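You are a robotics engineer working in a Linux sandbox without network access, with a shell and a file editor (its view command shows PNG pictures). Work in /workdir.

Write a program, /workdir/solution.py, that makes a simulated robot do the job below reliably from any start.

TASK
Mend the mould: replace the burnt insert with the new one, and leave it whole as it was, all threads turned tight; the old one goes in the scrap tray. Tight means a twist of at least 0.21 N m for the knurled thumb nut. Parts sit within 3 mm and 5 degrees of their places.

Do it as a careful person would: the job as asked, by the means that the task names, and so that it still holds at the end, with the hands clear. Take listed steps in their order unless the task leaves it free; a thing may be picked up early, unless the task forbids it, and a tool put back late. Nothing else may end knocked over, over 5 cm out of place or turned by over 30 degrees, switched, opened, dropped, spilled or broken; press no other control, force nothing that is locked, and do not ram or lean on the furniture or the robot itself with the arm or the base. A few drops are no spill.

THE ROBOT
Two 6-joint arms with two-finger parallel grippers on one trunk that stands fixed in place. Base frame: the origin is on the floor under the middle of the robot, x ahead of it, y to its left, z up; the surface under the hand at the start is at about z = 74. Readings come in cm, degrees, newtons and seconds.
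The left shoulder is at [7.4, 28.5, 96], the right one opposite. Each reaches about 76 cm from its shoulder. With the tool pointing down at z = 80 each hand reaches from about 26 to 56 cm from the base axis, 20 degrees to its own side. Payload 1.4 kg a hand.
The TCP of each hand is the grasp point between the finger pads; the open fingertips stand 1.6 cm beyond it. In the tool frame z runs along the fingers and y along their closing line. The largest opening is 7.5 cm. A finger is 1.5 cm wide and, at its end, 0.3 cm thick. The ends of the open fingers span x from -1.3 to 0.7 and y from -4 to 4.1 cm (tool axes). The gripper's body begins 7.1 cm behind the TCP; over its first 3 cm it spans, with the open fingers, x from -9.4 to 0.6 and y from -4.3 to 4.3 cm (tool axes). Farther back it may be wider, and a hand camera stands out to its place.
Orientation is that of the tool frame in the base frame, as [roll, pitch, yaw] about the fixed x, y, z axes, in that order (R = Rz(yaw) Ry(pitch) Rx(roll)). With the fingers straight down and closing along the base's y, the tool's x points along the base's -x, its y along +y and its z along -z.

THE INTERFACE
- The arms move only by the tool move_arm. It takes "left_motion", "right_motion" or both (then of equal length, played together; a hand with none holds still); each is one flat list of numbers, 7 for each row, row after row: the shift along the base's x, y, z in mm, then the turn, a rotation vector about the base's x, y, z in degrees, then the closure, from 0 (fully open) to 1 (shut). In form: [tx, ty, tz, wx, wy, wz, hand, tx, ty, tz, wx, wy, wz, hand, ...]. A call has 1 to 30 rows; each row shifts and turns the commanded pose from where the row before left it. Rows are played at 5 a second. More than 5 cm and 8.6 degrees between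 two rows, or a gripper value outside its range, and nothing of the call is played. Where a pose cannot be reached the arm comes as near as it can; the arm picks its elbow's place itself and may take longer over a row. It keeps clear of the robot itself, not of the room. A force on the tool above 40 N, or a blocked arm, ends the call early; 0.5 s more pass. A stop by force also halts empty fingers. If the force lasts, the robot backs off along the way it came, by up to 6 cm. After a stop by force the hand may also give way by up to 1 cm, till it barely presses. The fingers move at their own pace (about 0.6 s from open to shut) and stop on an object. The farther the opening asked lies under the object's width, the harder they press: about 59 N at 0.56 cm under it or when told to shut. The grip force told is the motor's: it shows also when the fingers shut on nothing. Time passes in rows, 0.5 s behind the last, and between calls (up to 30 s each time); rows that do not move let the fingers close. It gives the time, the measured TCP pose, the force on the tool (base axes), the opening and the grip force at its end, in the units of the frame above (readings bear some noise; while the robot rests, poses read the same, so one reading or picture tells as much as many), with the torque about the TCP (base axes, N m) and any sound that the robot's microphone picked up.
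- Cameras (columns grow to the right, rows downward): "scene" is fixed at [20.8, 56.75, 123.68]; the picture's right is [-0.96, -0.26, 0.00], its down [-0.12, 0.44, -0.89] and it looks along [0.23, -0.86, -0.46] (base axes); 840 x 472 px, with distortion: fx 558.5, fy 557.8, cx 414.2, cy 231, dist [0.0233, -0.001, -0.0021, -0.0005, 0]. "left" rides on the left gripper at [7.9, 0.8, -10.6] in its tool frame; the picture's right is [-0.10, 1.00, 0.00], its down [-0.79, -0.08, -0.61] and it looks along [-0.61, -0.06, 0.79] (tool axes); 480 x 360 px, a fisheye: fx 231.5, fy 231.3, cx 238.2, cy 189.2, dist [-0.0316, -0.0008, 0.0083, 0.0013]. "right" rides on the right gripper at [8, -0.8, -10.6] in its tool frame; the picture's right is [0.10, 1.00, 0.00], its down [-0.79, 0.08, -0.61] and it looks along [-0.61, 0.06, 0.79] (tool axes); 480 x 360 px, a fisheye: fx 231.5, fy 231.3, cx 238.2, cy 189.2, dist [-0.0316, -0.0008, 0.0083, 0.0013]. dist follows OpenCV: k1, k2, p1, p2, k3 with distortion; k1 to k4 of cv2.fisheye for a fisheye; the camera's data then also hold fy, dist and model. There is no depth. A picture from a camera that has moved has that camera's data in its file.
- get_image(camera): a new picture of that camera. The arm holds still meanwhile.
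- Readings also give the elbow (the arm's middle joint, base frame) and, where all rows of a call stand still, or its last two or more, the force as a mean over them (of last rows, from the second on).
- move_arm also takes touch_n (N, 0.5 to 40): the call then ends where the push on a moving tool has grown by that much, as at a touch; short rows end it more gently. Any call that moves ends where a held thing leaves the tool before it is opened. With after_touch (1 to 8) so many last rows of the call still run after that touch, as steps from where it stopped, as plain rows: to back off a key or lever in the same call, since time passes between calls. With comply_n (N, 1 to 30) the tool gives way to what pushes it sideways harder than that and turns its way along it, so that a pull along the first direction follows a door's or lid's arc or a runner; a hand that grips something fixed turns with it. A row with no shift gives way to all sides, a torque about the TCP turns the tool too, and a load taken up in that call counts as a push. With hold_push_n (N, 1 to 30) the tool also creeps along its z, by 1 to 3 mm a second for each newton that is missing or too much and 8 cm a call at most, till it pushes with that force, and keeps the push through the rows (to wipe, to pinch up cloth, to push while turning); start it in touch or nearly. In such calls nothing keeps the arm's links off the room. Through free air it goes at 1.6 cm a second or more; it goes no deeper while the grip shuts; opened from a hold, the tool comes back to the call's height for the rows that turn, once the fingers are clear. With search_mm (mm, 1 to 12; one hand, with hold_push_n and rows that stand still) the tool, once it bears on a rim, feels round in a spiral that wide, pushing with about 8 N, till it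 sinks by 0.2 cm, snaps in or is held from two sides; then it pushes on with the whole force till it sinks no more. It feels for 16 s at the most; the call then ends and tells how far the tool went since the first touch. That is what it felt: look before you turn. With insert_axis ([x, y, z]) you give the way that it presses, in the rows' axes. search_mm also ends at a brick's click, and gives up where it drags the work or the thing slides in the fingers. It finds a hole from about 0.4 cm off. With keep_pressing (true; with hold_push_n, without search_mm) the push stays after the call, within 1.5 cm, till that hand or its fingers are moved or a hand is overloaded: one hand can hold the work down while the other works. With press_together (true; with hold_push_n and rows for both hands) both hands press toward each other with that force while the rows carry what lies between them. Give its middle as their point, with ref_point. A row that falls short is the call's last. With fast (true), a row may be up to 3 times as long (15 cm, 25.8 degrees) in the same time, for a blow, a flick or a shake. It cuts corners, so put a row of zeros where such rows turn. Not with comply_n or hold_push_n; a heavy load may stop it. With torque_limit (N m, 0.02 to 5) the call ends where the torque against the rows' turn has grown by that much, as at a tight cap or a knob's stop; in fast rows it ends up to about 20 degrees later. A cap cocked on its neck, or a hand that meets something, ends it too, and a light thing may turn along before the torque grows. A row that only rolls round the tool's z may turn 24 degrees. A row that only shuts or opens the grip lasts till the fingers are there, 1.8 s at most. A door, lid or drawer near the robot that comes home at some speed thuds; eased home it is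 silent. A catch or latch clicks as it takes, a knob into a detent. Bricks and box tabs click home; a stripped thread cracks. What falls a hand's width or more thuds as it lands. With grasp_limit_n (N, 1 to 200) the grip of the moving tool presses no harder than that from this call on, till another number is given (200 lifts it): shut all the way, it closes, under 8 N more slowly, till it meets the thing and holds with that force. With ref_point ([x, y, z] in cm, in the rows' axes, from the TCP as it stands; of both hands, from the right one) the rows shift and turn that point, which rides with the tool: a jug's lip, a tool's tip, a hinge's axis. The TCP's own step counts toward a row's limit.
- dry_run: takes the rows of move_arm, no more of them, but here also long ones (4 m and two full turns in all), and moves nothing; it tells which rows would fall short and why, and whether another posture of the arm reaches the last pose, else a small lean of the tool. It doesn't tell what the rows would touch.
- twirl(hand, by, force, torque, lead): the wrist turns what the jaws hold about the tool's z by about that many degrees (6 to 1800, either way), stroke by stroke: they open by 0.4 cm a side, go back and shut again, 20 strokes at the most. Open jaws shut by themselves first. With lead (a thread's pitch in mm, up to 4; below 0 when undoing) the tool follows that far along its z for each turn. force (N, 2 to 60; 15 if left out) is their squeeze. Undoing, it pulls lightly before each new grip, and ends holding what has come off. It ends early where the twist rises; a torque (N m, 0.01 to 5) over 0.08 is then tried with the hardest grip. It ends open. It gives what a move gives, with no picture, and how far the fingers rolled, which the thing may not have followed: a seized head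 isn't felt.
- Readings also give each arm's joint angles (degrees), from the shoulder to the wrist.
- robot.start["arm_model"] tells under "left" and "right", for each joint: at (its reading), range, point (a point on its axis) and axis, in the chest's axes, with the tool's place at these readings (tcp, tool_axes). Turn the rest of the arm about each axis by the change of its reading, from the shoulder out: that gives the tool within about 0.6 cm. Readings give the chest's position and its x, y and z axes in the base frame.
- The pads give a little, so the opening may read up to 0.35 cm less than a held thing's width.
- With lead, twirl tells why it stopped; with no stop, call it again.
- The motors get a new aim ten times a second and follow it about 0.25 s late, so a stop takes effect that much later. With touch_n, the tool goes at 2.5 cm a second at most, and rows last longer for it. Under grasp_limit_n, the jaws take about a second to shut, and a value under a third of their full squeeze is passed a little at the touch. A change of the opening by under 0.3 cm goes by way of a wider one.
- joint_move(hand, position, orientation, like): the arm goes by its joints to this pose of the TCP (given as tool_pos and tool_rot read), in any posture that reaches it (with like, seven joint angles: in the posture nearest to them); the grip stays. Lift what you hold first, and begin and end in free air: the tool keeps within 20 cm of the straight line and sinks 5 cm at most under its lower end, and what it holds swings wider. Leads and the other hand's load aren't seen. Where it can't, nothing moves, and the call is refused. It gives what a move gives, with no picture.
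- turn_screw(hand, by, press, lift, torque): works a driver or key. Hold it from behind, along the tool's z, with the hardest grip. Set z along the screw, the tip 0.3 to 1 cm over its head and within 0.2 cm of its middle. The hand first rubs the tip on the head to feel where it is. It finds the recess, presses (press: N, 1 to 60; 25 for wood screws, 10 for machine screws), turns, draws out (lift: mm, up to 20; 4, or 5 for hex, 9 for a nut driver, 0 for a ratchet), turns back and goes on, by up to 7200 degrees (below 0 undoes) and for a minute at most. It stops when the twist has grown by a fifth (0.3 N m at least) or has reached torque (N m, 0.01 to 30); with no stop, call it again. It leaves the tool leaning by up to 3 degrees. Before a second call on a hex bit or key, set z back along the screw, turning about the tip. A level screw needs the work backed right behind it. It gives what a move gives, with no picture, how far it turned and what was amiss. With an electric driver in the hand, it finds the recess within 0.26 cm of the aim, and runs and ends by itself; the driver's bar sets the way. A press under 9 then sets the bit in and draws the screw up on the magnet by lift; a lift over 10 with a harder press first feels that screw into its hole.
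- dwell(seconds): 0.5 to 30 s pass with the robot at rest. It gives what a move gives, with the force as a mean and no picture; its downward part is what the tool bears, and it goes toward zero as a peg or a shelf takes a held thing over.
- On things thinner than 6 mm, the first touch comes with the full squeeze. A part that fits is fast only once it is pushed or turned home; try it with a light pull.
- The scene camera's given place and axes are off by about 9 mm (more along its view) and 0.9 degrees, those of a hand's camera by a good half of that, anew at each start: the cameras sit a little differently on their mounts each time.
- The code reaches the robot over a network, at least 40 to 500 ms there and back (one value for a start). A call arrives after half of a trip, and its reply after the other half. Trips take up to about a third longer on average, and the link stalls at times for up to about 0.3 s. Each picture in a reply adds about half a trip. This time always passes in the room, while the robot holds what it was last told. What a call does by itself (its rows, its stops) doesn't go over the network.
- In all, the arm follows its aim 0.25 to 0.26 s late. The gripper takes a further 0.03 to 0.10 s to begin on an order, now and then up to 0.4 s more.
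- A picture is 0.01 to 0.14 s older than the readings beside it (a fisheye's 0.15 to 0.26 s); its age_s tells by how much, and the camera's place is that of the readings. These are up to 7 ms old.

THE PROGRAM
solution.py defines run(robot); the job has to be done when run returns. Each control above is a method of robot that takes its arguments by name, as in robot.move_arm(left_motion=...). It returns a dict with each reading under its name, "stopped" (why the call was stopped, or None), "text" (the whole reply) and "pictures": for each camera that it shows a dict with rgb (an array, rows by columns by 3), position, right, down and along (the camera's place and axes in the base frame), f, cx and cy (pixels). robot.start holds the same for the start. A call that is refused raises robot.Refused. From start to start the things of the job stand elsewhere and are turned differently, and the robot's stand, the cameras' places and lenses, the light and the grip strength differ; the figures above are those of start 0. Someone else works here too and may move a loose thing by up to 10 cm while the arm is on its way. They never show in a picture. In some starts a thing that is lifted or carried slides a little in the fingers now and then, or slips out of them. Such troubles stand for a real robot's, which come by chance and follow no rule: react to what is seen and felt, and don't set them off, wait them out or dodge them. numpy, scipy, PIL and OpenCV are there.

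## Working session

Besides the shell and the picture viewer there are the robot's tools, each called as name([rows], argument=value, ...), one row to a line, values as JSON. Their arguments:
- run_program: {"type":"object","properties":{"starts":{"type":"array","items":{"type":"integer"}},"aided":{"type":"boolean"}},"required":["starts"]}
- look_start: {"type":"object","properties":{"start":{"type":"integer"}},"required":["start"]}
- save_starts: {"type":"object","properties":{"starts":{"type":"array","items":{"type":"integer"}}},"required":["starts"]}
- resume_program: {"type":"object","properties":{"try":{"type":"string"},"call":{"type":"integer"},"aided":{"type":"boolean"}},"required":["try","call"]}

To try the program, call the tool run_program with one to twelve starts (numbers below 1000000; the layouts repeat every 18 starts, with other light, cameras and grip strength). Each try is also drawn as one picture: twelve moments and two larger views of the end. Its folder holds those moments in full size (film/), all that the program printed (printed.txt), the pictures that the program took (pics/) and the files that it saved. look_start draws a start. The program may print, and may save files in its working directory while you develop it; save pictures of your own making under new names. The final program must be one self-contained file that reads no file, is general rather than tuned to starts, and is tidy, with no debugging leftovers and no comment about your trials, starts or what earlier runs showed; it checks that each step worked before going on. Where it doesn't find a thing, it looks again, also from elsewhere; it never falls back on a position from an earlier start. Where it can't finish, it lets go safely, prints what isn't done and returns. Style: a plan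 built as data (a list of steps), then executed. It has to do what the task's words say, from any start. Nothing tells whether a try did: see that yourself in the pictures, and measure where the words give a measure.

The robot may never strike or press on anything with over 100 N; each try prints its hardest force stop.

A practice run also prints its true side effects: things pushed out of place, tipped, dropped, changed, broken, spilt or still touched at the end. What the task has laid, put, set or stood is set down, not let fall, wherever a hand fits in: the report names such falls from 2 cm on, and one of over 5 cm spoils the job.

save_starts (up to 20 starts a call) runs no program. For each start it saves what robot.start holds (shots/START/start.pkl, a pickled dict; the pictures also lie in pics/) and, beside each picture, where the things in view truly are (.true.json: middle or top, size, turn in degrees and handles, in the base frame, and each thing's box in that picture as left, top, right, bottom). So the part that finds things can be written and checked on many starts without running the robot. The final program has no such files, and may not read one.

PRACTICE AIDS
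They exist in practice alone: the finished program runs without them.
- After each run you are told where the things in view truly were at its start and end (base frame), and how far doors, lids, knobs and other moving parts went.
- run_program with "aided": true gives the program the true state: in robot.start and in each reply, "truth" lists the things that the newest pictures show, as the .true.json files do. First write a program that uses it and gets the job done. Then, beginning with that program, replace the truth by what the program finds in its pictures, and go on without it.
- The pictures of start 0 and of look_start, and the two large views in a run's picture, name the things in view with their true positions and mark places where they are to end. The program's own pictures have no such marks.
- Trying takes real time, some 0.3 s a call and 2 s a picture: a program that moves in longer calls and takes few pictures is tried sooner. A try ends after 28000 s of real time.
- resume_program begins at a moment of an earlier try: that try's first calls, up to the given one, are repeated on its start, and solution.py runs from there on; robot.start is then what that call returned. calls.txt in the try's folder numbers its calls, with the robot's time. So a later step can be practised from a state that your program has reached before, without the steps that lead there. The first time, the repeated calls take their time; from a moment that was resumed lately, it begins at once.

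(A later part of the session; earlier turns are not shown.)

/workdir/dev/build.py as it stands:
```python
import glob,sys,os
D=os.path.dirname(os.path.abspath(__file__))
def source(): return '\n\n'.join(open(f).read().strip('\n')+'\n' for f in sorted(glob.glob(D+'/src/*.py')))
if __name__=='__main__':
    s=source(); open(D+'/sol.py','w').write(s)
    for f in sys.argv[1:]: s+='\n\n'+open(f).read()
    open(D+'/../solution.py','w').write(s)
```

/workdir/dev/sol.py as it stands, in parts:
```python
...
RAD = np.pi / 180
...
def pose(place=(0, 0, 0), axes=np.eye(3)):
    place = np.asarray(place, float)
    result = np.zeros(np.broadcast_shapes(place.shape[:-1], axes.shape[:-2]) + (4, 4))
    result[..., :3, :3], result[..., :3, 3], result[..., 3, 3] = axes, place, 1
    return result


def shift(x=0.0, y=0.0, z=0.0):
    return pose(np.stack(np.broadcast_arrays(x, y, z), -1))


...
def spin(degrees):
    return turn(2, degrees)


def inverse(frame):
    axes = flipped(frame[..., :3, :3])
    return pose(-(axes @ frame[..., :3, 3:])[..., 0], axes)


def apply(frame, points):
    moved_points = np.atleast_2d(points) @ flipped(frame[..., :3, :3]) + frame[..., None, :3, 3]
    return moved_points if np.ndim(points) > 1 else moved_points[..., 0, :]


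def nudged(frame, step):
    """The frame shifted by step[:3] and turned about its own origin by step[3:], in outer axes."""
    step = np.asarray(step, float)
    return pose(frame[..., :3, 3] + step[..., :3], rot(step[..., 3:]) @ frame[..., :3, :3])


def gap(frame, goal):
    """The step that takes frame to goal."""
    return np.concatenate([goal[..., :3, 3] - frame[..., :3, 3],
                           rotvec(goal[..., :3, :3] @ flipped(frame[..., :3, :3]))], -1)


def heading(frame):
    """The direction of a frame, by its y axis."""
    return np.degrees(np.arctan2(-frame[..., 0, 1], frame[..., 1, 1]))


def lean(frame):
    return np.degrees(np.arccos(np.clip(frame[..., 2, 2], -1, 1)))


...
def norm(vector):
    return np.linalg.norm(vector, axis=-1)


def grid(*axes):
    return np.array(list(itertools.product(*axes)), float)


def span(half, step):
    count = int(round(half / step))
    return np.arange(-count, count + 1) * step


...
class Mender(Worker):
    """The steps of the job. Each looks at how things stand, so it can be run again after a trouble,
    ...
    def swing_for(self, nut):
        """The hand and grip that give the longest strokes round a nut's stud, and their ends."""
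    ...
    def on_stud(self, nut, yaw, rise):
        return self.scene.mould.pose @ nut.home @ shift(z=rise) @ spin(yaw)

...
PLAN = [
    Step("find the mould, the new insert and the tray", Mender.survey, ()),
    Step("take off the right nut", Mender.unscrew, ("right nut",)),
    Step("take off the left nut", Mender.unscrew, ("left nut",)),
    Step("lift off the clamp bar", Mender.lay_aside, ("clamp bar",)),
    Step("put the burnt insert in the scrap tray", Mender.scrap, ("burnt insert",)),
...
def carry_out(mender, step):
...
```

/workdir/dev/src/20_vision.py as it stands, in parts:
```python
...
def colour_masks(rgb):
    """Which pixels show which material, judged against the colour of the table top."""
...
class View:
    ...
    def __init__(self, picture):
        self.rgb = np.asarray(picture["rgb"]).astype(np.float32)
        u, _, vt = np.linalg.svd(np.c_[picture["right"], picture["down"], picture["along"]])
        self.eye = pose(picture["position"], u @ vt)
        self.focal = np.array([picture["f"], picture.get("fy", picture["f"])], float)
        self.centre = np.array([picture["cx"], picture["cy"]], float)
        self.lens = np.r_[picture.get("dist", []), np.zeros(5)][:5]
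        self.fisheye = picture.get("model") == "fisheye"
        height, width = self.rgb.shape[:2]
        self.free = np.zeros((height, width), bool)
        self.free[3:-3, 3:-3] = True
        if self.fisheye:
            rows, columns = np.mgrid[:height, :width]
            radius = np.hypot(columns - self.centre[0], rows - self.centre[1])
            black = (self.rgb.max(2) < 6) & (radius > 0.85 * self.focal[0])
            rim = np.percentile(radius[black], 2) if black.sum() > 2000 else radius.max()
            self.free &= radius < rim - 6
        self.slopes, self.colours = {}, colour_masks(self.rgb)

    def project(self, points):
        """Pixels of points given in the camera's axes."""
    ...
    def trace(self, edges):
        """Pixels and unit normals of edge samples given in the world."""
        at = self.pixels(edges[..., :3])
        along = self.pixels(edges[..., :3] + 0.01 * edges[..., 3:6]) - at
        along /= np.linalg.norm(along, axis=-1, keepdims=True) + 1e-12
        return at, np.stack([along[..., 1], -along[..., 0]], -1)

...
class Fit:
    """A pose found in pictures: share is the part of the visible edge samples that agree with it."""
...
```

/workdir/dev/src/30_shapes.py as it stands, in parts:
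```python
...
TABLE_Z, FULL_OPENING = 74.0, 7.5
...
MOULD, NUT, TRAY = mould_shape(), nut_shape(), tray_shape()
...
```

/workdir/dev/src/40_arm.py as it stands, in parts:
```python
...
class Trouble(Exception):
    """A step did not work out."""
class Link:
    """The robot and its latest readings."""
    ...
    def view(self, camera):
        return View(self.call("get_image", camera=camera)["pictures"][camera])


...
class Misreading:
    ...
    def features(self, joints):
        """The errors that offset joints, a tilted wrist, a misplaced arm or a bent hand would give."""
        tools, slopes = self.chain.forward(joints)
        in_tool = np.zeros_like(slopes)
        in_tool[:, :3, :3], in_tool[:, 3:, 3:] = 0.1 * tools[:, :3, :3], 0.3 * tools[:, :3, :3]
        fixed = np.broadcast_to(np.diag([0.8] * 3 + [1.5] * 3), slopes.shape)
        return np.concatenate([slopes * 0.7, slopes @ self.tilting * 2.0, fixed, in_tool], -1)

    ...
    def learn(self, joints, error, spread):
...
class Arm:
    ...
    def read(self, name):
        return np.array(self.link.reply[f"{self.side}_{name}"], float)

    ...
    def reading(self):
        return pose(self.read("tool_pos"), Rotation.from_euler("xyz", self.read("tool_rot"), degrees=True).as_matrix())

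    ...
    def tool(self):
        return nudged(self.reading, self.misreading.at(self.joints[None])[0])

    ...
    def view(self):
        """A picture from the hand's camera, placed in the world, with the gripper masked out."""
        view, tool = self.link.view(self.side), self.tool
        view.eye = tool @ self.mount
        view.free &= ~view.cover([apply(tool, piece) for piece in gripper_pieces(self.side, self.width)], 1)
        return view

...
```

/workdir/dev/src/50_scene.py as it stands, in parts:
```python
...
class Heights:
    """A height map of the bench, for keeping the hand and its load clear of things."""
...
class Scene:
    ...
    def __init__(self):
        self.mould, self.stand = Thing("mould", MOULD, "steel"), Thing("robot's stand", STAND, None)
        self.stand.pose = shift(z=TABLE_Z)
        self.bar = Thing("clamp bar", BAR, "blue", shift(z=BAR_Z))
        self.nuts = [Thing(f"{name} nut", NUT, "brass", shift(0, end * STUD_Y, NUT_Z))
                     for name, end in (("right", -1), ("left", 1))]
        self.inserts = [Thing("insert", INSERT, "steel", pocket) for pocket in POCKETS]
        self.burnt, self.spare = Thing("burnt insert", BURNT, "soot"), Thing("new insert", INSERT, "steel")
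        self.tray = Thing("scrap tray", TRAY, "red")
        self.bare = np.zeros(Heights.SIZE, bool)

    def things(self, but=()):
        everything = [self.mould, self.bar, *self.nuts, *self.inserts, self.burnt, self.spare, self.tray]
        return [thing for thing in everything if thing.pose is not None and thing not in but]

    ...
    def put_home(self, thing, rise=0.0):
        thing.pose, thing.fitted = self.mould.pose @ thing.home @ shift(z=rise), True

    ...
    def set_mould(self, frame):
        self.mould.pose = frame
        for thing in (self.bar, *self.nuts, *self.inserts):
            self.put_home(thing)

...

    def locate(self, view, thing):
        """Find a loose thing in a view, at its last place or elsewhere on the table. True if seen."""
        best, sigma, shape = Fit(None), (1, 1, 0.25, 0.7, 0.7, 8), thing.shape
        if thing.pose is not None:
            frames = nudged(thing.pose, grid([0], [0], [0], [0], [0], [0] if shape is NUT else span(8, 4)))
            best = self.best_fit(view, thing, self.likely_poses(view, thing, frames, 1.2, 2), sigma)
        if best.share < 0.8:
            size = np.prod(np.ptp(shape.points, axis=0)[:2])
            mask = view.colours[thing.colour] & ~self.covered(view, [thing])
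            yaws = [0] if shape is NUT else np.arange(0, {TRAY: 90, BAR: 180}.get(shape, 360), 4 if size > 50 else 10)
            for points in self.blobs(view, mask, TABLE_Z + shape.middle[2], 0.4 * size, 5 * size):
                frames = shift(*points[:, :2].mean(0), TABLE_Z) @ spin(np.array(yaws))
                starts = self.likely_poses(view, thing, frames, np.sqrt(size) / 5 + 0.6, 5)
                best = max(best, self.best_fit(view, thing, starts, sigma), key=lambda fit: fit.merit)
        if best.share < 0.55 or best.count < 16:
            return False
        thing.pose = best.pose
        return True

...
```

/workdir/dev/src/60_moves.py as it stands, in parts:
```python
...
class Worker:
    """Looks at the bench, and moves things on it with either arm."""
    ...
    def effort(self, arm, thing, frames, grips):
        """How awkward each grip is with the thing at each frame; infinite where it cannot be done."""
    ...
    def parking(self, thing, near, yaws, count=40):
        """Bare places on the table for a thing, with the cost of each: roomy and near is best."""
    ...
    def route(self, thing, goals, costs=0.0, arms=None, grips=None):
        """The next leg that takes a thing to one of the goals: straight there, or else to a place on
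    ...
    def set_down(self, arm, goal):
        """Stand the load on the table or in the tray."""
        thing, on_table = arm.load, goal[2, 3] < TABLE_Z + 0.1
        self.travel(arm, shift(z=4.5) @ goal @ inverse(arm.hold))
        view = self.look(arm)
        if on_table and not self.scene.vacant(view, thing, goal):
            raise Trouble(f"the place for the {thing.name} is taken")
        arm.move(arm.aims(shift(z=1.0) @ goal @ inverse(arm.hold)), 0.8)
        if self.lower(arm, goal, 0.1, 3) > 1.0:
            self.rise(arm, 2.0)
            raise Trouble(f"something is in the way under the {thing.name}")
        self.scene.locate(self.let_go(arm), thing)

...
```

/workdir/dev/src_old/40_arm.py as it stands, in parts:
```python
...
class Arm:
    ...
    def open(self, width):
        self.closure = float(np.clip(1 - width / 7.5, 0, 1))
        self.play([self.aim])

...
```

View /tmp/s.png

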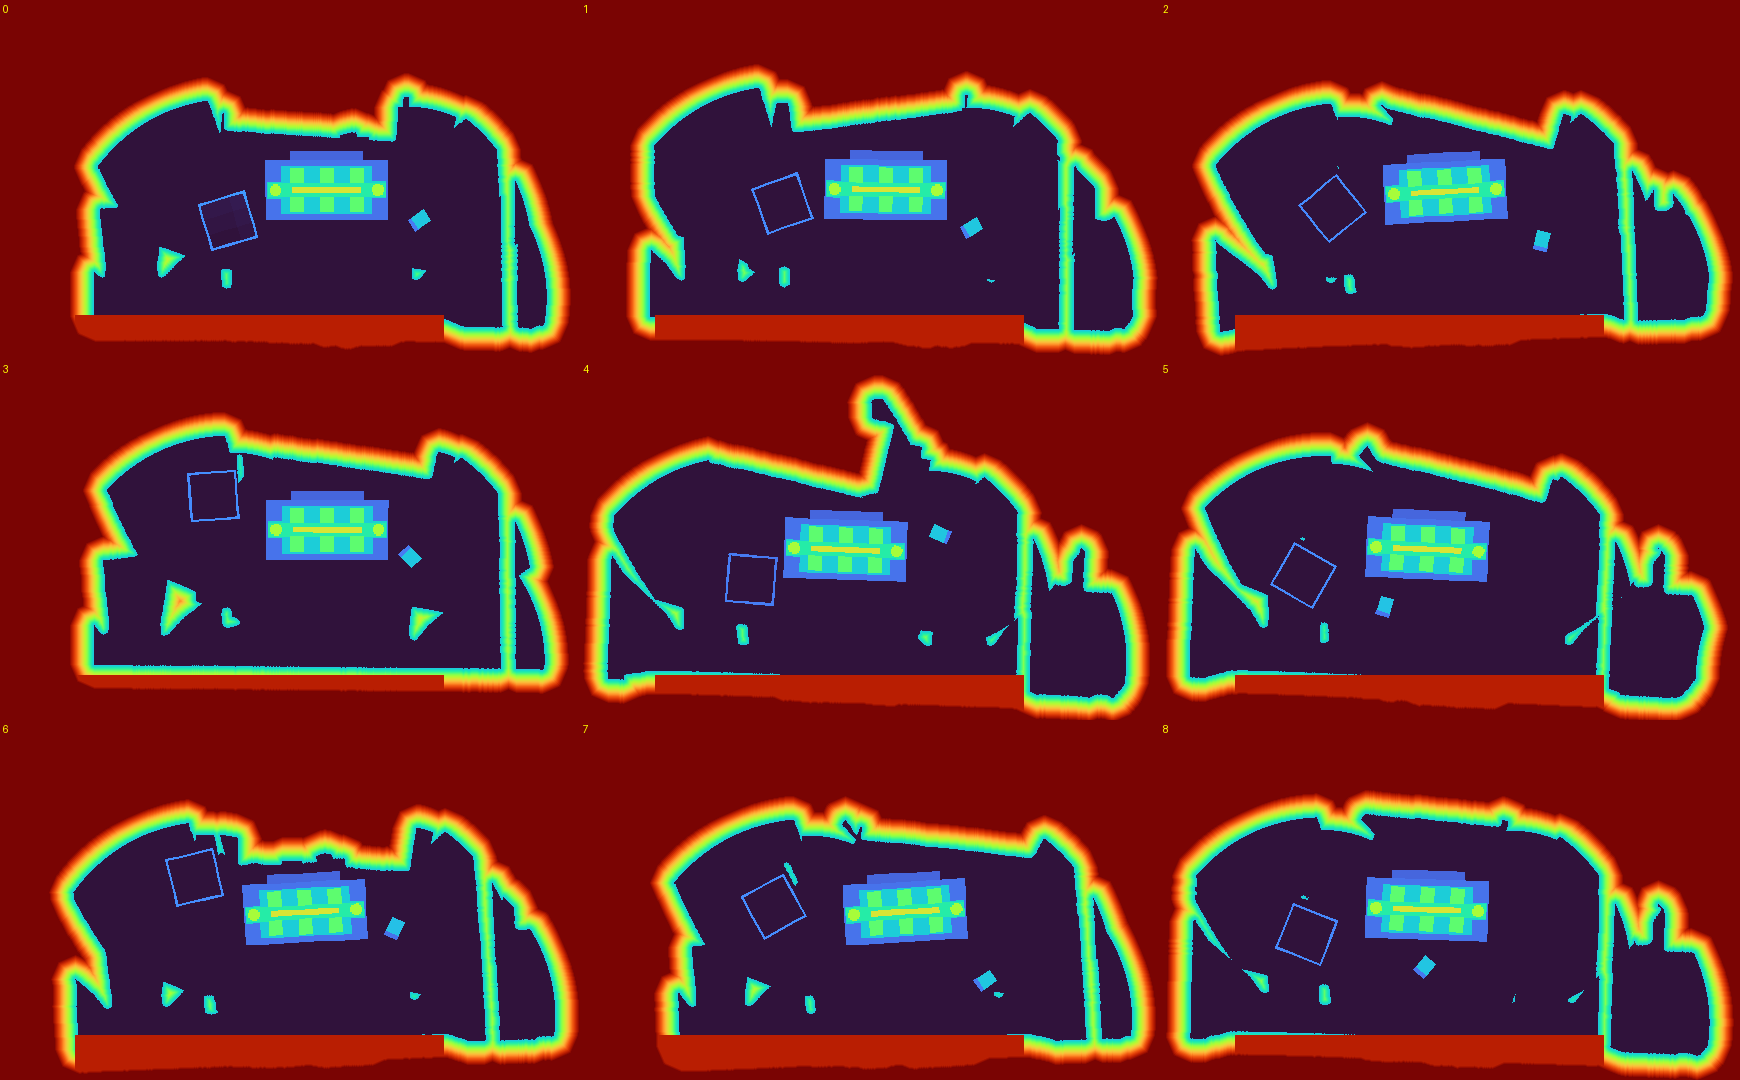

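```bash
cd /workdir/dev; python3 - <<'E'
def sub(f,a,b,n=1):
    s=open(f).read(); assert a in s,(f,a); open(f,'w').write(s.replace(a,b,n))
sub('src/40_arm.py','''        """The errors that offset joints, a tilted wrist, a misplaced arm or a bent hand would give."""''','''        """The errors that offset joints, a tilted wrist, a bent hand or a misjudged mould would give."""''')
sub('src/40_arm.py','''        return np.concatenate([slopes * 0.7, slopes @ self.tilting * 2.0, fixed, in_tool], -1)''','''        swivel = np.c_[np.cross((0, 0, RAD), tools[:, :3, 3] - (45, 0, 0)), np.tile((0, 0, 1), (len(tools), 1))]
        return np.concatenate([slopes * 0.7, slopes @ self.tilting * 2.0, in_tool, fixed, 3 * swivel[..., None]], -1)''')
sub('src/50_scene.py','''        best, sigma, shape = Fit(None), (1, 1, 0.25, 0.7, 0.7, 8), thing.shape
        if thing.pose is not None:
            frames = nudged(thing.pose, grid([0], [0], [0], [0], [0], [0] if shape is NUT else span(8, 4)))''','''        best, shape = Fit(None), thing.shape
        sigma = (1, 1, 0.08, 0.3, 0.3, 8) if view.sure else (1, 1, 0.3, 0.8, 0.8, 8)
        if thing.pose is not None:
            yaws = heading(thing.pose) + (np.zeros(1) if shape is NUT else span(8, 4))
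            frames = shift(*thing.pose[:2, 3], self.ground(thing)) @ spin(yaws)''')
sub('src/50_scene.py','''    def locate(self, view, thing):''','''    def ground(self, thing):
        """The height of what a loose thing stands on."""
        if thing is not self.tray and self.tray.pose is not None:
            return TABLE_Z + 0.4 * (np.abs(apply(inverse(self.tray.pose), thing.pose[:3, 3])[:2]).max() < 6)
        return TABLE_Z

    def locate(self, view, thing):''')
sub('src/60_moves.py',"thing, on_table = arm.load, goal[2, 3] < TABLE_Z + 0.1","thing, on_table = arm.load, abs(goal[2, 3] - TABLE_Z) < 1e-6")
sub('src/20_vision.py',"        self.slopes, self.colours = {}, colour_masks(self.rgb)\n","        self.slopes, self.colours = {}, colour_masks(self.rgb)\n        self.sure = self.hold_seen = False\n")
E
cat > x_dev.py <<'E'
# ---- development only: tracing, logging, resuming
import pickle,time,json,os,traceback,copy
np.set_printoptions(precision=2,suppress=True,linewidth=220)
DEV=dict(log=[],truth={},m=None,f=None,depth=0,n=0)
def tr(*a):
    m=DEV['m']
    if DEV['f']: print(f"{m.link.reply['time_s']:6.1f} c{DEV['n']}",'  '*DEV['depth']+' '.join(str(x) for x in a),file=DEV['f'],flush=True)
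def dev_truth(thing):
    names={'right nut':'knurled thumb nut','left nut':'knurled thumb nut','new insert':'insert'}
    c=[t for t in DEV['truth'] if t['name']==names.get(thing.name,thing.name)]
    if not c or thing.pose is None: return ''
    sc=DEV['m'].scene; back=DEV.get('M',np.eye(4))@inverse(sc.mould.pose) if 'M' in DEV else np.eye(4)
    p=apply(back@thing.pose,thing.shape.middle); t=min(c,key=lambda t:norm(p-t['centre']))
    return f"[{thing.name} true {t['centre']} yaw {t['yaw']} tilt {t['tilt']} est-true {p-t['centre']} lean {lean(thing.pose):.1f}]"
_call=Link.call
def _logged(self,control,**k):
    o=_call(self,control,**k); DEV['log'].append((control,k,o)); DEV['n']+=1
    if o.get('truth'): DEV['truth']=o['truth']
    ex=[l for l in o['text'].split('\n') if l and not l.startswith(('left_','right_','chest','time_s','left joints','right joints','picture'))] if control!='get_image' else []
    if ex: tr('  !!',ex)
    return o
Link.call=_logged
def traced(cls,name,after=None,before=None):
    f=getattr(cls,name)
    def g(self,*a,**k):
        if before: tr(name,before(self,*a,**k)); DEV['depth']+=1
        try: r=f(self,*a,**k)
        finally:
            if before: DEV['depth']-=1
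        if after:
            s=after(self,r,*a,**k)
            if s: tr(name,'->',s)
        return r
    setattr(cls,name,g)
def fs(f): return 'None' if f is None else f"{f.share:.2f}/{f.count}"
def pz(T): return f"{T[:3,3]} yaw {heading(T):.0f} tilt {-np.degrees(np.arcsin(T[2,0])):.0f}"
for n in('sight_mould','find_mould'):
    def keep(s,r,*a): DEV['fit']=r
    traced(Scene,n,keep)
def _bf(s,r,view,thing,*a): DEV['bf']=DEV.get('bf','')+f" {thing.name}:{fs(r)}"
traced(Scene,'best_fit',_bf)
_look=Worker.look
def look(self,arm):
    T,h=arm.tool,arm.hold; DEV['bf']=''; t=time.process_time(); v=_look(self,arm)
    DEV.setdefault('views',{})[DEV['n']]=(v.eye,[(x.name,x.pose) for x in self.scene.things()])
    tr('look',arm.side[0],pz(arm.tool),fs(DEV.get('fit')),gap(T,arm.tool),*(['hold',v.hold_seen,gap(h,arm.hold),dev_truth(arm.load)] if arm.load else []),DEV['bf'],f"{time.process_time()-t:.1f}s"); DEV['bf']=''
    return v
Worker.look=look
def _loc(s,r,view,thing):
    b,DEV['bf']=DEV['bf'],''
    return f"{r} {b} {dev_truth(thing)}" if r or b else ''
traced(Scene,'locate',_loc)
traced(Scene,'measure_rise',lambda s,r,view,thing:f"{r} {DEV['bf']} {dev_truth(thing)}")
traced(Arm,'settle',lambda s,r,goal,*a:f"miss {gap(s.tool,goal)} lead {s.lead}")
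traced(Arm,'calibrate',lambda s,r:f"{r} {s.mount[:3,3]}")
traced(Worker,'route',lambda s,r,thing,*a:f"{thing.name} {r[0].arm.side} cost {r[0].cost:.1f} direct {r[1]} from {pz(r[0].source@r[0].grip)} to {pz(r[0].goal@r[0].grip)}")
traced(Worker,'lower',lambda s,r,arm,goal,*a:f"{a} {r:.2f} off {gap(goal,arm.tool@arm.hold)} F {arm.read('contact_force')}")
traced(Worker,'clasp',lambda s,r,arm,thing:f"w {arm.width} {arm.read('grip_force')}N {dev_truth(thing)}")
traced(Worker,'approach',lambda s,r,arm,thing,grip:f"miss {gap(arm.tool,thing.pose@grip)}",lambda s,arm,thing,grip:thing.name)
traced(Worker,'set_down',None,lambda s,arm,goal:f"{arm.load.name} {pz(goal)}")
traced(Worker,'seat',None,lambda s,arm,*a:arm.load.name)
traced(Worker,'recover',None,lambda s:'')
traced(Mender,'swing_for',lambda s,r,nut:f"{r.arm.side} tilt {180-lean(r.grip):.0f} {r.low:.0f}..{r.high:.0f}")
def _play(s,r,aims,*a,**k):
    if k.get('fast') or k.get('torque_limit'): return f"lag {gap(s.reading,s.aim)} yaw {heading(s.tool):.0f} z {s.reading[2,3]:.2f} F {s.read('contact_force')} T {s.read('wrist_torque')@s.tool[:3,2]:.2f} w {s.width}"
traced(Arm,'play',_play)
_init=Trouble.__init__
def _tinit(s,*a): _init(s,*a); tr('TROUBLE',*a)
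Trouble.__init__=_tinit
def dev_state(m):
    sc=m.scene
    return dict(things={k:([(t.pose,t.fitted,t.home) for t in v] if isinstance(v,list) else (v.pose,v.fitted,v.home)) for k,v in vars(sc).items() if k!='bare'},bare=sc.bare.copy(),
        arms=[(a.mount,a.aim,a.lead,a.opening,list(a.misreading.seen)) for a in m.arms],M=DEV.get('M'))
def dev_restore(m,s):
    sc=m.scene; sc.bare=s['bare']; del sc.inserts[len(s['things']['inserts']):]
    if s.get('M') is not None: DEV['M']=s['M']
    for k,v in s['things'].items():
        for t,x in zip(getattr(sc,k),v) if isinstance(v,list) else [(getattr(sc,k),v)]: t.pose,t.fitted,t.home=x
    for a,(a.mount,a.aim,a.lead,a.opening,seen) in ((a,x) for a,x in zip(m.arms,s['arms'])):
        if seen: a.misreading.seen=seen[:-1]; a.misreading.learn(*seen[-1])
class Proxy:
    def __init__(s,r,start): s.r=r; s.start=start; s.Refused=r.Refused
    def __getattr__(s,n): return getattr(s.r,n)
def run(robot):
    first,last,start=0,len(PLAN),robot.start; states={}
    cfg=json.load(open('/workdir/dev/cfg.json')); last=cfg.get('last',last)
    if robot.start['time_s']>0:
        start,old=pickle.load(open(f"/workdir/runs/{cfg['from']}/states.pkl",'rb'))
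        first=min(old,key=lambda k:abs(old[k][1]-robot.start['time_s'])); m=Mender(Proxy(robot,start)); m.link.reply=robot.start; dev_restore(m,old[first][2]); DEV['n']=old[first][0]
    else:
        m=Mender(robot)
        b=[t for t in start.get('truth',[]) if t['name']=='clamp bar']
        if b: DEV['M']=shift(*b[0]['centre'][:2],74)
    DEV['m']=m; DEV['f']=open('trace.txt','w')
    try:
        for i in range(first,last):
            states[i]=(DEV['n'],m.link.reply['time_s'],dev_state(m)); tr('STEP',i,PLAN[i].aim)
            if not carry_out(m,PLAN[i]): print('FAILED at',PLAN[i].aim); carry_out(m,PLAN[-1]); break
        else: states[last]=(DEV['n'],m.link.reply['time_s'],dev_state(m)); print('done')
    except Exception: tr(traceback.format_exc()); print(traceback.format_exc()[-400:])
    finally:
        pickle.dump((start,states),open('states.pkl','wb')); pickle.dump((start,DEV['log']),open('log.pkl','wb')); pickle.dump(DEV.get('views'),open('views.pkl','wb'))
E
echo '{}' > cfg.json
cat > t3.py <<'E'
import build,pickle,sys,time,json,glob; exec(build.source())
np.set_printoptions(precision=1,suppress=True,linewidth=200)
class R: Refused=RuntimeError
def pz(T): return f"({T[0,3]:.0f},{T[1,3]:.0f}) y{heading(T):.0f} t{-np.degrees(np.arcsin(T[2,0])):.0f}"
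for s in eval(sys.argv[1]):
    st=pickle.load(open(f'/workdir/shots/{s}/start.pkl','rb')); r=R(); r.start=st; m=Mender(r); sc=m.scene; T={}
    for f in glob.glob(f'/workdir/shots/{s}/**/*.true.json',recursive=True):
        d=json.load(open(f)); d=d if isinstance(d,list) else d['things']
        for t in d:
            if t['name']!='insert' or t['centre'][2]<77: T[t['name']]=t
    if 'insert' not in T or 'scrap tray' not in T: print(s,'incomplete'); continue
    P=lambda t:shift(*t['centre'][:2],74)@spin(t['yaw']+90)
    sc.set_mould(P(T['clamp bar'])); sc.burnt.home=sc.spare.home=sc.inserts.pop(1).home; sc.put_home(sc.burnt)
    sc.spare.pose=P(T['insert']); sc.tray.pose=P(T['scrap tray']); F=Heights.FLOOR; my=sc.mould.pose[1,3]
    sc.bare=(F[...,0]>17)&(F[...,0]<sc.mould.pose[0,3]+(20 if s in(15,3,10,17) else 14))&(F[...,1]>my-42)&(F[...,1]<47)|(F[...,0]>17)&(F[...,0]<72)&(F[...,1]>my+18)&(F[...,1]<47); sc.bare&=norm(F[...,:2]-(25.5,my+25))>2.3
    t=time.time(); out=[]
    for nut in sc.nuts:
        w=m.swing_for(nut); out.append(f"{w.arm.side[0]} t{180-lean(w.grip):.0f} {w.high-w.low:.0f}")
        nut.pose=m.on_stud(nut,w.high,0); w.arm.load,w.arm.hold=nut,inverse(w.grip); fr,c=m.parking(nut,nut.pose,w.high+span(90,15)); c=c+m.effort(w.arm,nut,fr,w.grip[None])[:,0]; nut.pose=fr[c.argmin()]; nut.fitted=False; out[-1]+=pz(nut.pose@w.grip)
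    def bring(th,*a):
        for _ in range(3):
            try: leg,d=m.route(th,*a)
            except Trouble as e: out.append('XXX '+str(e)); return
            out.append(f"{th.name[:5]} {leg.arm.side[0]} {leg.cost:.0f} {pz(leg.source@leg.grip)}>{pz(leg.goal@leg.grip)}"); th.pose=leg.goal
            if d: break
    fr,c=m.parking(sc.bar,sc.bar.pose,span(60,15)); bring(sc.bar,fr,c+.05*abs(heading(fr)))
    x,y,yaw=grid(span(1,1),span(1,1),np.arange(0,360,15)).T; bring(sc.burnt,sc.tray.pose@shift(x,y,.4)@spin(yaw),1.5*np.hypot(x,y))
    bring(sc.spare,sc.mould.pose@sc.spare.home)
    print(s,' | '.join(out),f"{time.time()-t:.0f}s")
E
python3 t3.py "range(18)"
```

```text
0 r t10 200(50,-40) y55 t10 | r t10 200(32,-6) y57 t10 | clamp r 5 (48,-17) y90 t8>(30,-28) y90 t8 | burnt r 2 (44,-17) y-0 t8>(38,7) y18 t8 | new i r 3 (40,-40) y-55 t8>(40,-40) y-120 t8 | new i r 0 (40,-41) y60 t8>(44,-17) y-0 t8 13s
1 r t10 200(48,-34) y17 t10 | l t10 145(34,0) y-0 t10 | clamp r 5 (48,-12) y90 t8>(28,-20) y90 t8 | burnt r 7 (43,-12) y-0 t20>(42,11) y50 t20 | new i r 3 (38,-34) y-58 t8>(38,-34) y-90 t8 | new i r 0 (38,-35) y90 t8>(44,-12) y-0 t8 12s
2 r t10 200(48,-30) y84 t10 | l t10 165(34,10) y5 t10 | clamp r 5 (48,-7) y90 t8>(28,-10) y90 t8 | burnt l 4 (43,-7) y-0 t20>(43,20) y36 t20 | new i r 3 (34,-31) y-16 t8>(36,-28) y-90 t8 | new i r 0 (36,-29) y90 t8>(44,-7) y-0 t8 13s
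3 r t10 200(54,-40) y40 t10 | r t30 140(47,6) y24 t30 | clamp r 4 (52,-17) y90 t8>(38,-18) y90 t8 | burnt r 9 (49,-17) y-0 t8>(39,4) y30 t8 | burnt l 5 (39,3) y30 t26>(59,12) y-26 t26 | new i r 0 (45,-38) y44 t8>(49,-17) y-0 t8 18s
4 r t10 200(48,-30) y24 t10 | l t10 165(38,14) y5 t10 | clamp r 8 (48,-7) y90 t8>(34,-30) y90 t8 | burnt l 4 (43,-7) y-0 t20>(48,25) y-38 t20 | new i r 2 (27,-12) y33 t2>(44,-7) y-0 t2 3s
5 incomplete
6 r t10 200(44,-24) y60 t10 | l t10 170(52,20) y70 t10 | clamp r 6 (48,-2) y90 t14>(32,-6) y90 t14 | burnt l 1 (44,-2) y-0 t8>(39,21) y-78 t8 | new i r 12 (52,-25) y-110 t2>(44,-2) y-0 t2 3s
7 r t10 200(48,-24) y90 t10 | l t10 170(50,20) y-5 t10 | clamp r 7 (48,-2) y90 t14>(32,-14) y90 t14 | burnt l 1 (44,-2) y-0 t8>(39,28) y-27 t8 | new i r 7 (33,8) y165 t2>(44,-2) y-0 t2 3s
8 r t10 200(52,-34) y92 t10 | l t10 145(44,10) y60 t10 | clamp r 4 (48,-12) y90 t8>(32,-12) y90 t8 | burnt r 6 (44,-12) y-0 t8>(35,10) y-0 t8 | burnt l 3 (35,10) y-0 t14>(55,15) y-35 t14 | new i r 3 (42,-34) y-26 t8>(38,-34) y90 t8 | new i r 0 (38,-33) y-90 t8>(44,-12) y-0 t8 28s
9 r t10 200(48,-40) y10 t10 | r t10 200(38,4) y147 t10 | clamp r 4 (48,-17) y90 t8>(30,-14) y90 t8 | burnt r 5 (44,-17) y-0 t8>(33,10) y30 t8 | burnt l 0 (33,10) y30 t8>(50,15) y25 t8 | new i r 2 (29,-36) y-59 t8>(34,-36) y-90 t8 | new i r 0 (34,-37) y90 t8>(44,-17) y-0 t8 29s
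10 r t10 200(52,-40) y85 t10 | r t30 140(38,-5) y99 t30 | clamp r 4 (52,-17) y90 t8>(38,-24) y90 t8 | burnt r 4 (48,-17) y-0 t20>(46,7) y44 t20 | new i r 5 (53,-49) y11 t14>(44,-44) y-120 t14 | new i r 0 (44,-45) y60 t8>(49,-17) y-0 t8 11s
11 r t10 200(48,-34) y32 t10 | l t10 145(38,10) y-0 t10 | clamp r 8 (48,-12) y90 t8>(32,-4) y90 t8 | burnt r 9 (43,-12) y-0 t20>(33,17) y60 t20 | burnt l 0 (34,17) y60 t8>(51,11) y57 t8 | new i r 2 (28,-24) y49 t8>(32,-26) y90 t8 | new i r 0 (32,-25) y-90 t8>(44,-12) y-0 t8 30s
12 r t10 200(52,-34) y32 t10 | l t10 145(34,0) y-0 t10 | clamp r 5 (48,-12) y90 t8>(32,-22) y90 t8 | burnt r 4 (43,-12) y-0 t20>(42,11) y55 t20 | new i r 0 (43,-34) y88 t8>(44,-12) y-0 t8 3s
13 r t10 200(48,-24) y30 t10 | l t10 170(50,20) y25 t10 | clamp r 9 (48,-2) y90 t14>(32,-24) y90 t14 | burnt l 1 (44,-2) y-0 t8>(39,27) y-21 t8 | new i r 0 (34,-2) y141 t8>(44,-2) y-0 t8 3s
14 incomplete
15 r t10 200(48,-34) y32 t10 | l t10 145(38,10) y15 t10 | clamp r 4 (48,-12) y90 t8>(32,-12) y90 t8 | burnt r 8 (44,-12) y-0 t8>(32,7) y90 t8 | burnt l 0 (32,8) y-90 t8>(49,17) y-80 t8 | new i r 10 (60,-19) y42 t20>(43,-12) y-0 t20 18s
16 r t10 200(48,-34) y77 t10 | l t10 145(34,0) y-0 t10 | clamp r 5 (48,-12) y90 t8>(28,-20) y90 t8 | burnt r 4 (43,-12) y-0 t20>(39,12) y19 t20 | new i r 5 (38,-18) y-3 t8>(38,-34) y90 t8 | new i r 0 (38,-33) y-90 t8>(44,-12) y-0 t8 12s
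17 r t10 200(52,-40) y25 t10 | r t30 140(44,4) y39 t30 | clamp r 4 (52,-17) y90 t8>(38,-18) y90 t8 | burnt r 5 (49,-17) y-0 t8>(36,3) y90 t8 | burnt l 2 (36,4) y-90 t14>(55,14) y-57 t14 | new i r 22 (40,-42) y102 t-4>(49,-17) y-0 t-4 15s
```

```bash
cd /workdir/dev
python3 build.py x_dev.py
```

```text
(no output)
```

run_program(starts=[0,3,7], aided=true)

```text
start 0: the program ran to its end; ended at 503 s after 278 calls; force stops 2, the hardest at 45 N; side effects: none; picture: runs/009_start0/film.png
truly, at the start (base frame, cm): insert middle [44.4, -9.5, 78.0], turned -90.0 degrees; insert middle [39.8, -40.1, 76.0], turned 35.0 degrees; insert middle [44.4, -24.5, 78.0], turned -90.0 degrees; insert middle [50.6, -9.5, 78.0], turned 90.0 degrees; insert middle [50.6, -17.0, 78.0], turned 90.0 degrees; insert middle [50.6, -24.5, 78.0], turned 90.0 degrees; clamp bar middle [47.5, -17.0, 80.3], turned -90.0 degrees; knurled thumb nut middle [47.5, -4.2, 80.1], turned -90.0 degrees; knurled thumb nut middle [47.5, -29.8, 80.1], turned -90.0 degrees; burnt insert middle [44.4, -17.0, 78.0], turned -90.0 degrees; mould scrap top [39.9, 7.4, 74.4], turned -72.0 degrees; jaw pad middle [25.5, 8.0, 75.7], turned -87.0 degrees; scrap tray middle [39.9, 7.4, 75.5], turned -72.0 degrees
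truly, at the end (base frame, cm): insert middle [44.4, -9.5, 78.0], turned -90.0 degrees; insert middle [39.8, -40.1, 76.0], turned 35.0 degrees; insert middle [44.4, -24.5, 78.0], turned -90.0 degrees; insert middle [50.6, -9.5, 78.0], turned 90.0 degrees; insert middle [50.6, -17.0, 78.0], turned 90.0 degrees; insert middle [50.6, -24.5, 78.0], turned 90.0 degrees; clamp bar middle [47.5, -17.0, 80.3], turned -90.0 degrees; knurled thumb nut middle [40.3, 0.2, 75.5], turned 106.0 degrees; knurled thumb nut middle [47.5, -29.8, 80.1], turned -87.0 degrees; burnt insert middle [44.4, -17.0, 78.0], turned -90.0 degrees; mould scrap top [39.7, 7.9, 74.4], turned -74.0 degrees; jaw pad middle [25.5, 8.0, 75.7], turned -87.0 degrees; scrap tray middle [39.7, 7.9, 75.5], turned -74.0 degrees; jaw pad middle [44.5, 63.5, 75.7], turned -90.0 degrees; gripper jaw middle [54.0, 63.5, 78.6], turned -90.0 degrees
Trying to take off the right nut: the right nut is not on its stud.
Trying to take off the left nut: the fingers did not close on the left nut.
Trying to take off the left nut: the left nut is not on its stud.
Trying to lift off the clamp bar: the clamp bar does not come up.
While getting clear: the right arm stopped in row 7 (right hand): the force on the tool passed its limit at 45 N (the readings are from after the stop); the commanded pose is now the measured one.
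While getting clear: the right arm stopped in row 7 (right hand): the force on the tool passed its limit at 40 N (the readings are from after the stop); the commanded pose is now the measured one.
While getting clear: the clamp bar slipped out of the fingers.
Trying to lift off the clamp bar: the clamp bar is nowhere to be seen.
Trying to lift off the clamp bar: the clamp bar is nowhere to be seen.
Trying to lift off the clamp bar: the clamp bar is nowhere to be seen.
Trying to lift off the clamp bar: the clamp bar is nowhere to be seen.
Trying to lift off the clamp bar: the clamp bar is nowhere to be seen.
FAILED at lift off the clamp bar

start 3: the program ran to its end; ended at 494 s after 200 calls; force stops 6, the hardest at 45 N; side effects: none; picture: runs/009_start3/film.png
truly, at the start (base frame, cm): insert middle [49.4, -9.5, 78.0], turned -90.0 degrees; insert middle [45.7, -37.7, 76.0], turned -46.0 degrees; insert middle [49.4, -24.5, 78.0], turned -90.0 degrees; insert middle [55.6, -9.5, 78.0], turned 90.0 degrees; insert middle [55.6, -17.0, 78.0], turned 90.0 degrees; insert middle [55.6, -24.5, 78.0], turned 90.0 degrees; clamp bar middle [52.5, -17.0, 80.3], turned -90.0 degrees; knurled thumb nut middle [52.5, -4.2, 80.1], turned -90.0 degrees; knurled thumb nut middle [52.5, -29.8, 80.1], turned -90.0 degrees; burnt insert middle [49.4, -17.0, 78.0], turned -90.0 degrees; mould scrap top [60.6, 10.9, 74.4], turned -86.0 degrees; jaw pad middle [30.5, 8.0, 75.7], turned -87.0 degrees; scrap tray middle [60.6, 10.9, 75.5], turned -86.0 degrees
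truly, at the end (base frame, cm): insert middle [49.4, -9.5, 78.0], turned -90.0 degrees; insert middle [45.7, -37.7, 76.0], turned -46.0 degrees; insert middle [49.4, -24.5, 78.0], turned -90.0 degrees; insert middle [55.6, -9.5, 78.0], turned 90.0 degrees; insert middle [55.6, -17.0, 78.0], turned 90.0 degrees; insert middle [55.6, -24.5, 78.0], turned 90.0 degrees; clamp bar middle [52.5, -17.0, 80.3], turned -90.0 degrees; knurled thumb nut middle [48.1, 4.1, 75.0], turned 2.0 degrees; knurled thumb nut middle [52.5, -29.8, 80.1], turned -87.0 degrees; burnt insert middle [49.5, -17.1, 78.0], turned -90.0 degrees; mould scrap top [60.6, 10.9, 74.4], turned -86.0 degrees; jaw pad middle [30.5, 8.0, 75.7], turned -87.0 degrees; lock pin middle [39.0, 63.1, 75.6], turned -90.0 degrees; jaw pad middle [49.5, 63.5, 75.7], turned -90.0 degrees
Trying to take off the right nut: the right nut is not on its stud.
Trying to lift off the clamp bar: the clamp bar does not come up.
While getting clear: the right arm stopped in row 7 (right hand): the force on the tool passed its limit at 45 N (the readings are from after the stop); the commanded pose is now the measured one.
While getting clear: the right arm stopped in row 6 (right hand): the force on the tool passed its limit at 43 N (the readings are from after the stop); the commanded pose is now the measured one.
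While getting clear: the right arm stopped in row 7 (right hand): the force on the tool passed its limit at 40 N (the readings are from after the stop); the commanded pose is now the measured one.
Trying to put the burnt insert in the scrap tray: the burnt insert does not come up.
While getting clear: the right arm stopped in row 4 (right hand): the force on the tool passed its limit at 40 N (the readings are from after the stop); the commanded pose is now the measured one.
While getting clear: the right arm stopped in row 5 (right hand): the force on the tool passed its limit at 40 N (the readings are from after the stop); the commanded pose is now the measured one.
While getting clear: the right arm stopped in row 9 (right hand): the force on the tool passed its limit at 40 N (the readings are from after the stop); the commanded pose is now the measured one.
Trying to put the burnt insert in the scrap tray: the burnt insert is not where it was.
Trying to put the burnt insert in the scrap tray: no hand can move the burnt insert from where it is.
Trying to put the burnt insert in the scrap tray: no hand can move the burnt insert from where it is.
Trying to put the burnt insert in the scrap tray: no hand can move the burnt insert from where it is.
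Trying to put the burnt insert in the scrap tray: no hand can move the burnt insert from where it is.
FAILED at put the burnt insert in the scrap tray

start 7: the program ran to its end; ended at 466 s after 201 calls; force stops 8, the hardest at 46 N; side effects: none; picture: runs/009_start7/film.png
truly, at the start (base frame, cm): insert middle [44.4, 5.5, 78.0], turned -90.0 degrees; insert middle [32.6, 7.8, 76.0], turned 75.0 degrees; insert middle [44.4, -9.5, 78.0], turned -90.0 degrees; insert middle [50.6, 5.5, 78.0], turned 90.0 degrees; insert middle [50.6, -2.0, 78.0], turned 90.0 degrees; insert middle [50.6, -9.5, 78.0], turned 90.0 degrees; clamp bar middle [47.5, -2.0, 80.3], turned -90.0 degrees; knurled thumb nut middle [47.5, 10.8, 80.1], turned -90.0 degrees; knurled thumb nut middle [47.5, -14.8, 80.1], turned -90.0 degrees; burnt insert middle [44.4, -2.0, 78.0], turned -90.0 degrees; mould scrap top [39.4, 27.9, 74.4], turned -117.0 degrees; jaw pad middle [25.5, 23.0, 75.7], turned -87.0 degrees; scrap tray middle [39.4, 27.9, 75.5], turned -117.0 degrees
truly, at the end (base frame, cm): insert middle [44.4, 5.5, 78.0], turned -90.0 degrees; insert middle [32.6, 7.8, 76.0], turned 75.0 degrees; insert middle [44.4, -9.5, 78.0], turned -90.0 degrees; insert middle [50.6, 5.5, 78.0], turned 90.0 degrees; insert middle [50.6, -2.0, 78.0], turned 90.0 degrees; insert middle [50.6, -9.5, 78.0], turned 90.0 degrees; clamp bar middle [47.5, -1.9, 80.3], turned -90.0 degrees; knurled thumb nut middle [33.4, 17.5, 75.0], turned -84.0 degrees; knurled thumb nut middle [47.5, -14.8, 80.1], turned -86.0 degrees; burnt insert middle [44.5, -2.0, 78.0], turned -91.0 degrees; mould scrap top [39.4, 27.9, 74.4], turned -117.0 degrees; jaw pad middle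 [25.5, 23.0, 75.7], turned -87.0 degrees; scrap tray middle [39.4, 27.9, 75.5], turned -117.0 degrees; black-tipped post strap middle [45.3, -55.5, 75.9], turned 0.0 degrees; pasted negative plate middle [45.3, -63.5, 81.6], turned 0.0 degrees; pasted negative plate middle [45.3, -67.1, 81.6], turned 0.0 degrees
Trying to take off the right nut: the right nut is not on its stud.
Trying to take off the left nut: the fingers did not close on the left nut.
Trying to take off the left nut: the left nut is not on its stud.
Trying to lift off the clamp bar: the clamp bar does not come up.
While getting clear: the right arm stopped in row 7 (right hand): the force on the tool passed its limit at 42 N (the readings are from after the stop); the commanded pose is now the measured one.
While getting clear: the right arm stopped in row 6 (right hand): the force on the tool passed its limit at 43 N (the readings are from after the stop); the commanded pose is now the measured one.
While getting clear: the right arm stopped in row 6 (right hand): the force on the tool passed its limit at 41 N (the readings are from after the stop); the commanded pose is now the measured one.
Trying to put the burnt insert in the scrap tray: the right arm stopped in row 5 (right hand): the force on the tool passed its limit at 46 N (the readings are from after the stop); the commanded pose is now the measured one.
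While getting clear: the right arm stopped in row 7 (right hand): the force on the tool passed its limit at 43 N (the readings are from after the stop); the commanded pose is now the measured one.
While getting clear: the clamp bar slipped out of the fingers.
Trying to put the burnt insert in the scrap tray: the burnt insert does not come up.
While getting clear: the left arm stopped in row 8 (left hand): the force on the tool passed its limit at 40 N (the readings are from after the stop); the commanded pose is now the measured one.
While getting clear: the left arm stopped in row 9 (left hand): the force on the tool passed its limit at 41 N (the readings are from after the stop); the commanded pose is now the measured one.
While getting clear: the burnt insert slipped out of the fingers.
Trying to put the burnt insert in the scrap tray: no hand can move the burnt insert from where it is.
Trying to put the burnt insert in the scrap tray: no hand can move the burnt insert from where it is.
Trying to put the burnt insert in the scrap tray: no hand can move the burnt insert from where it is.
Trying to put the burnt insert in the scrap tray: no hand can move the burnt insert from where it is.
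FAILED at put the burnt insert in the scrap tray
```

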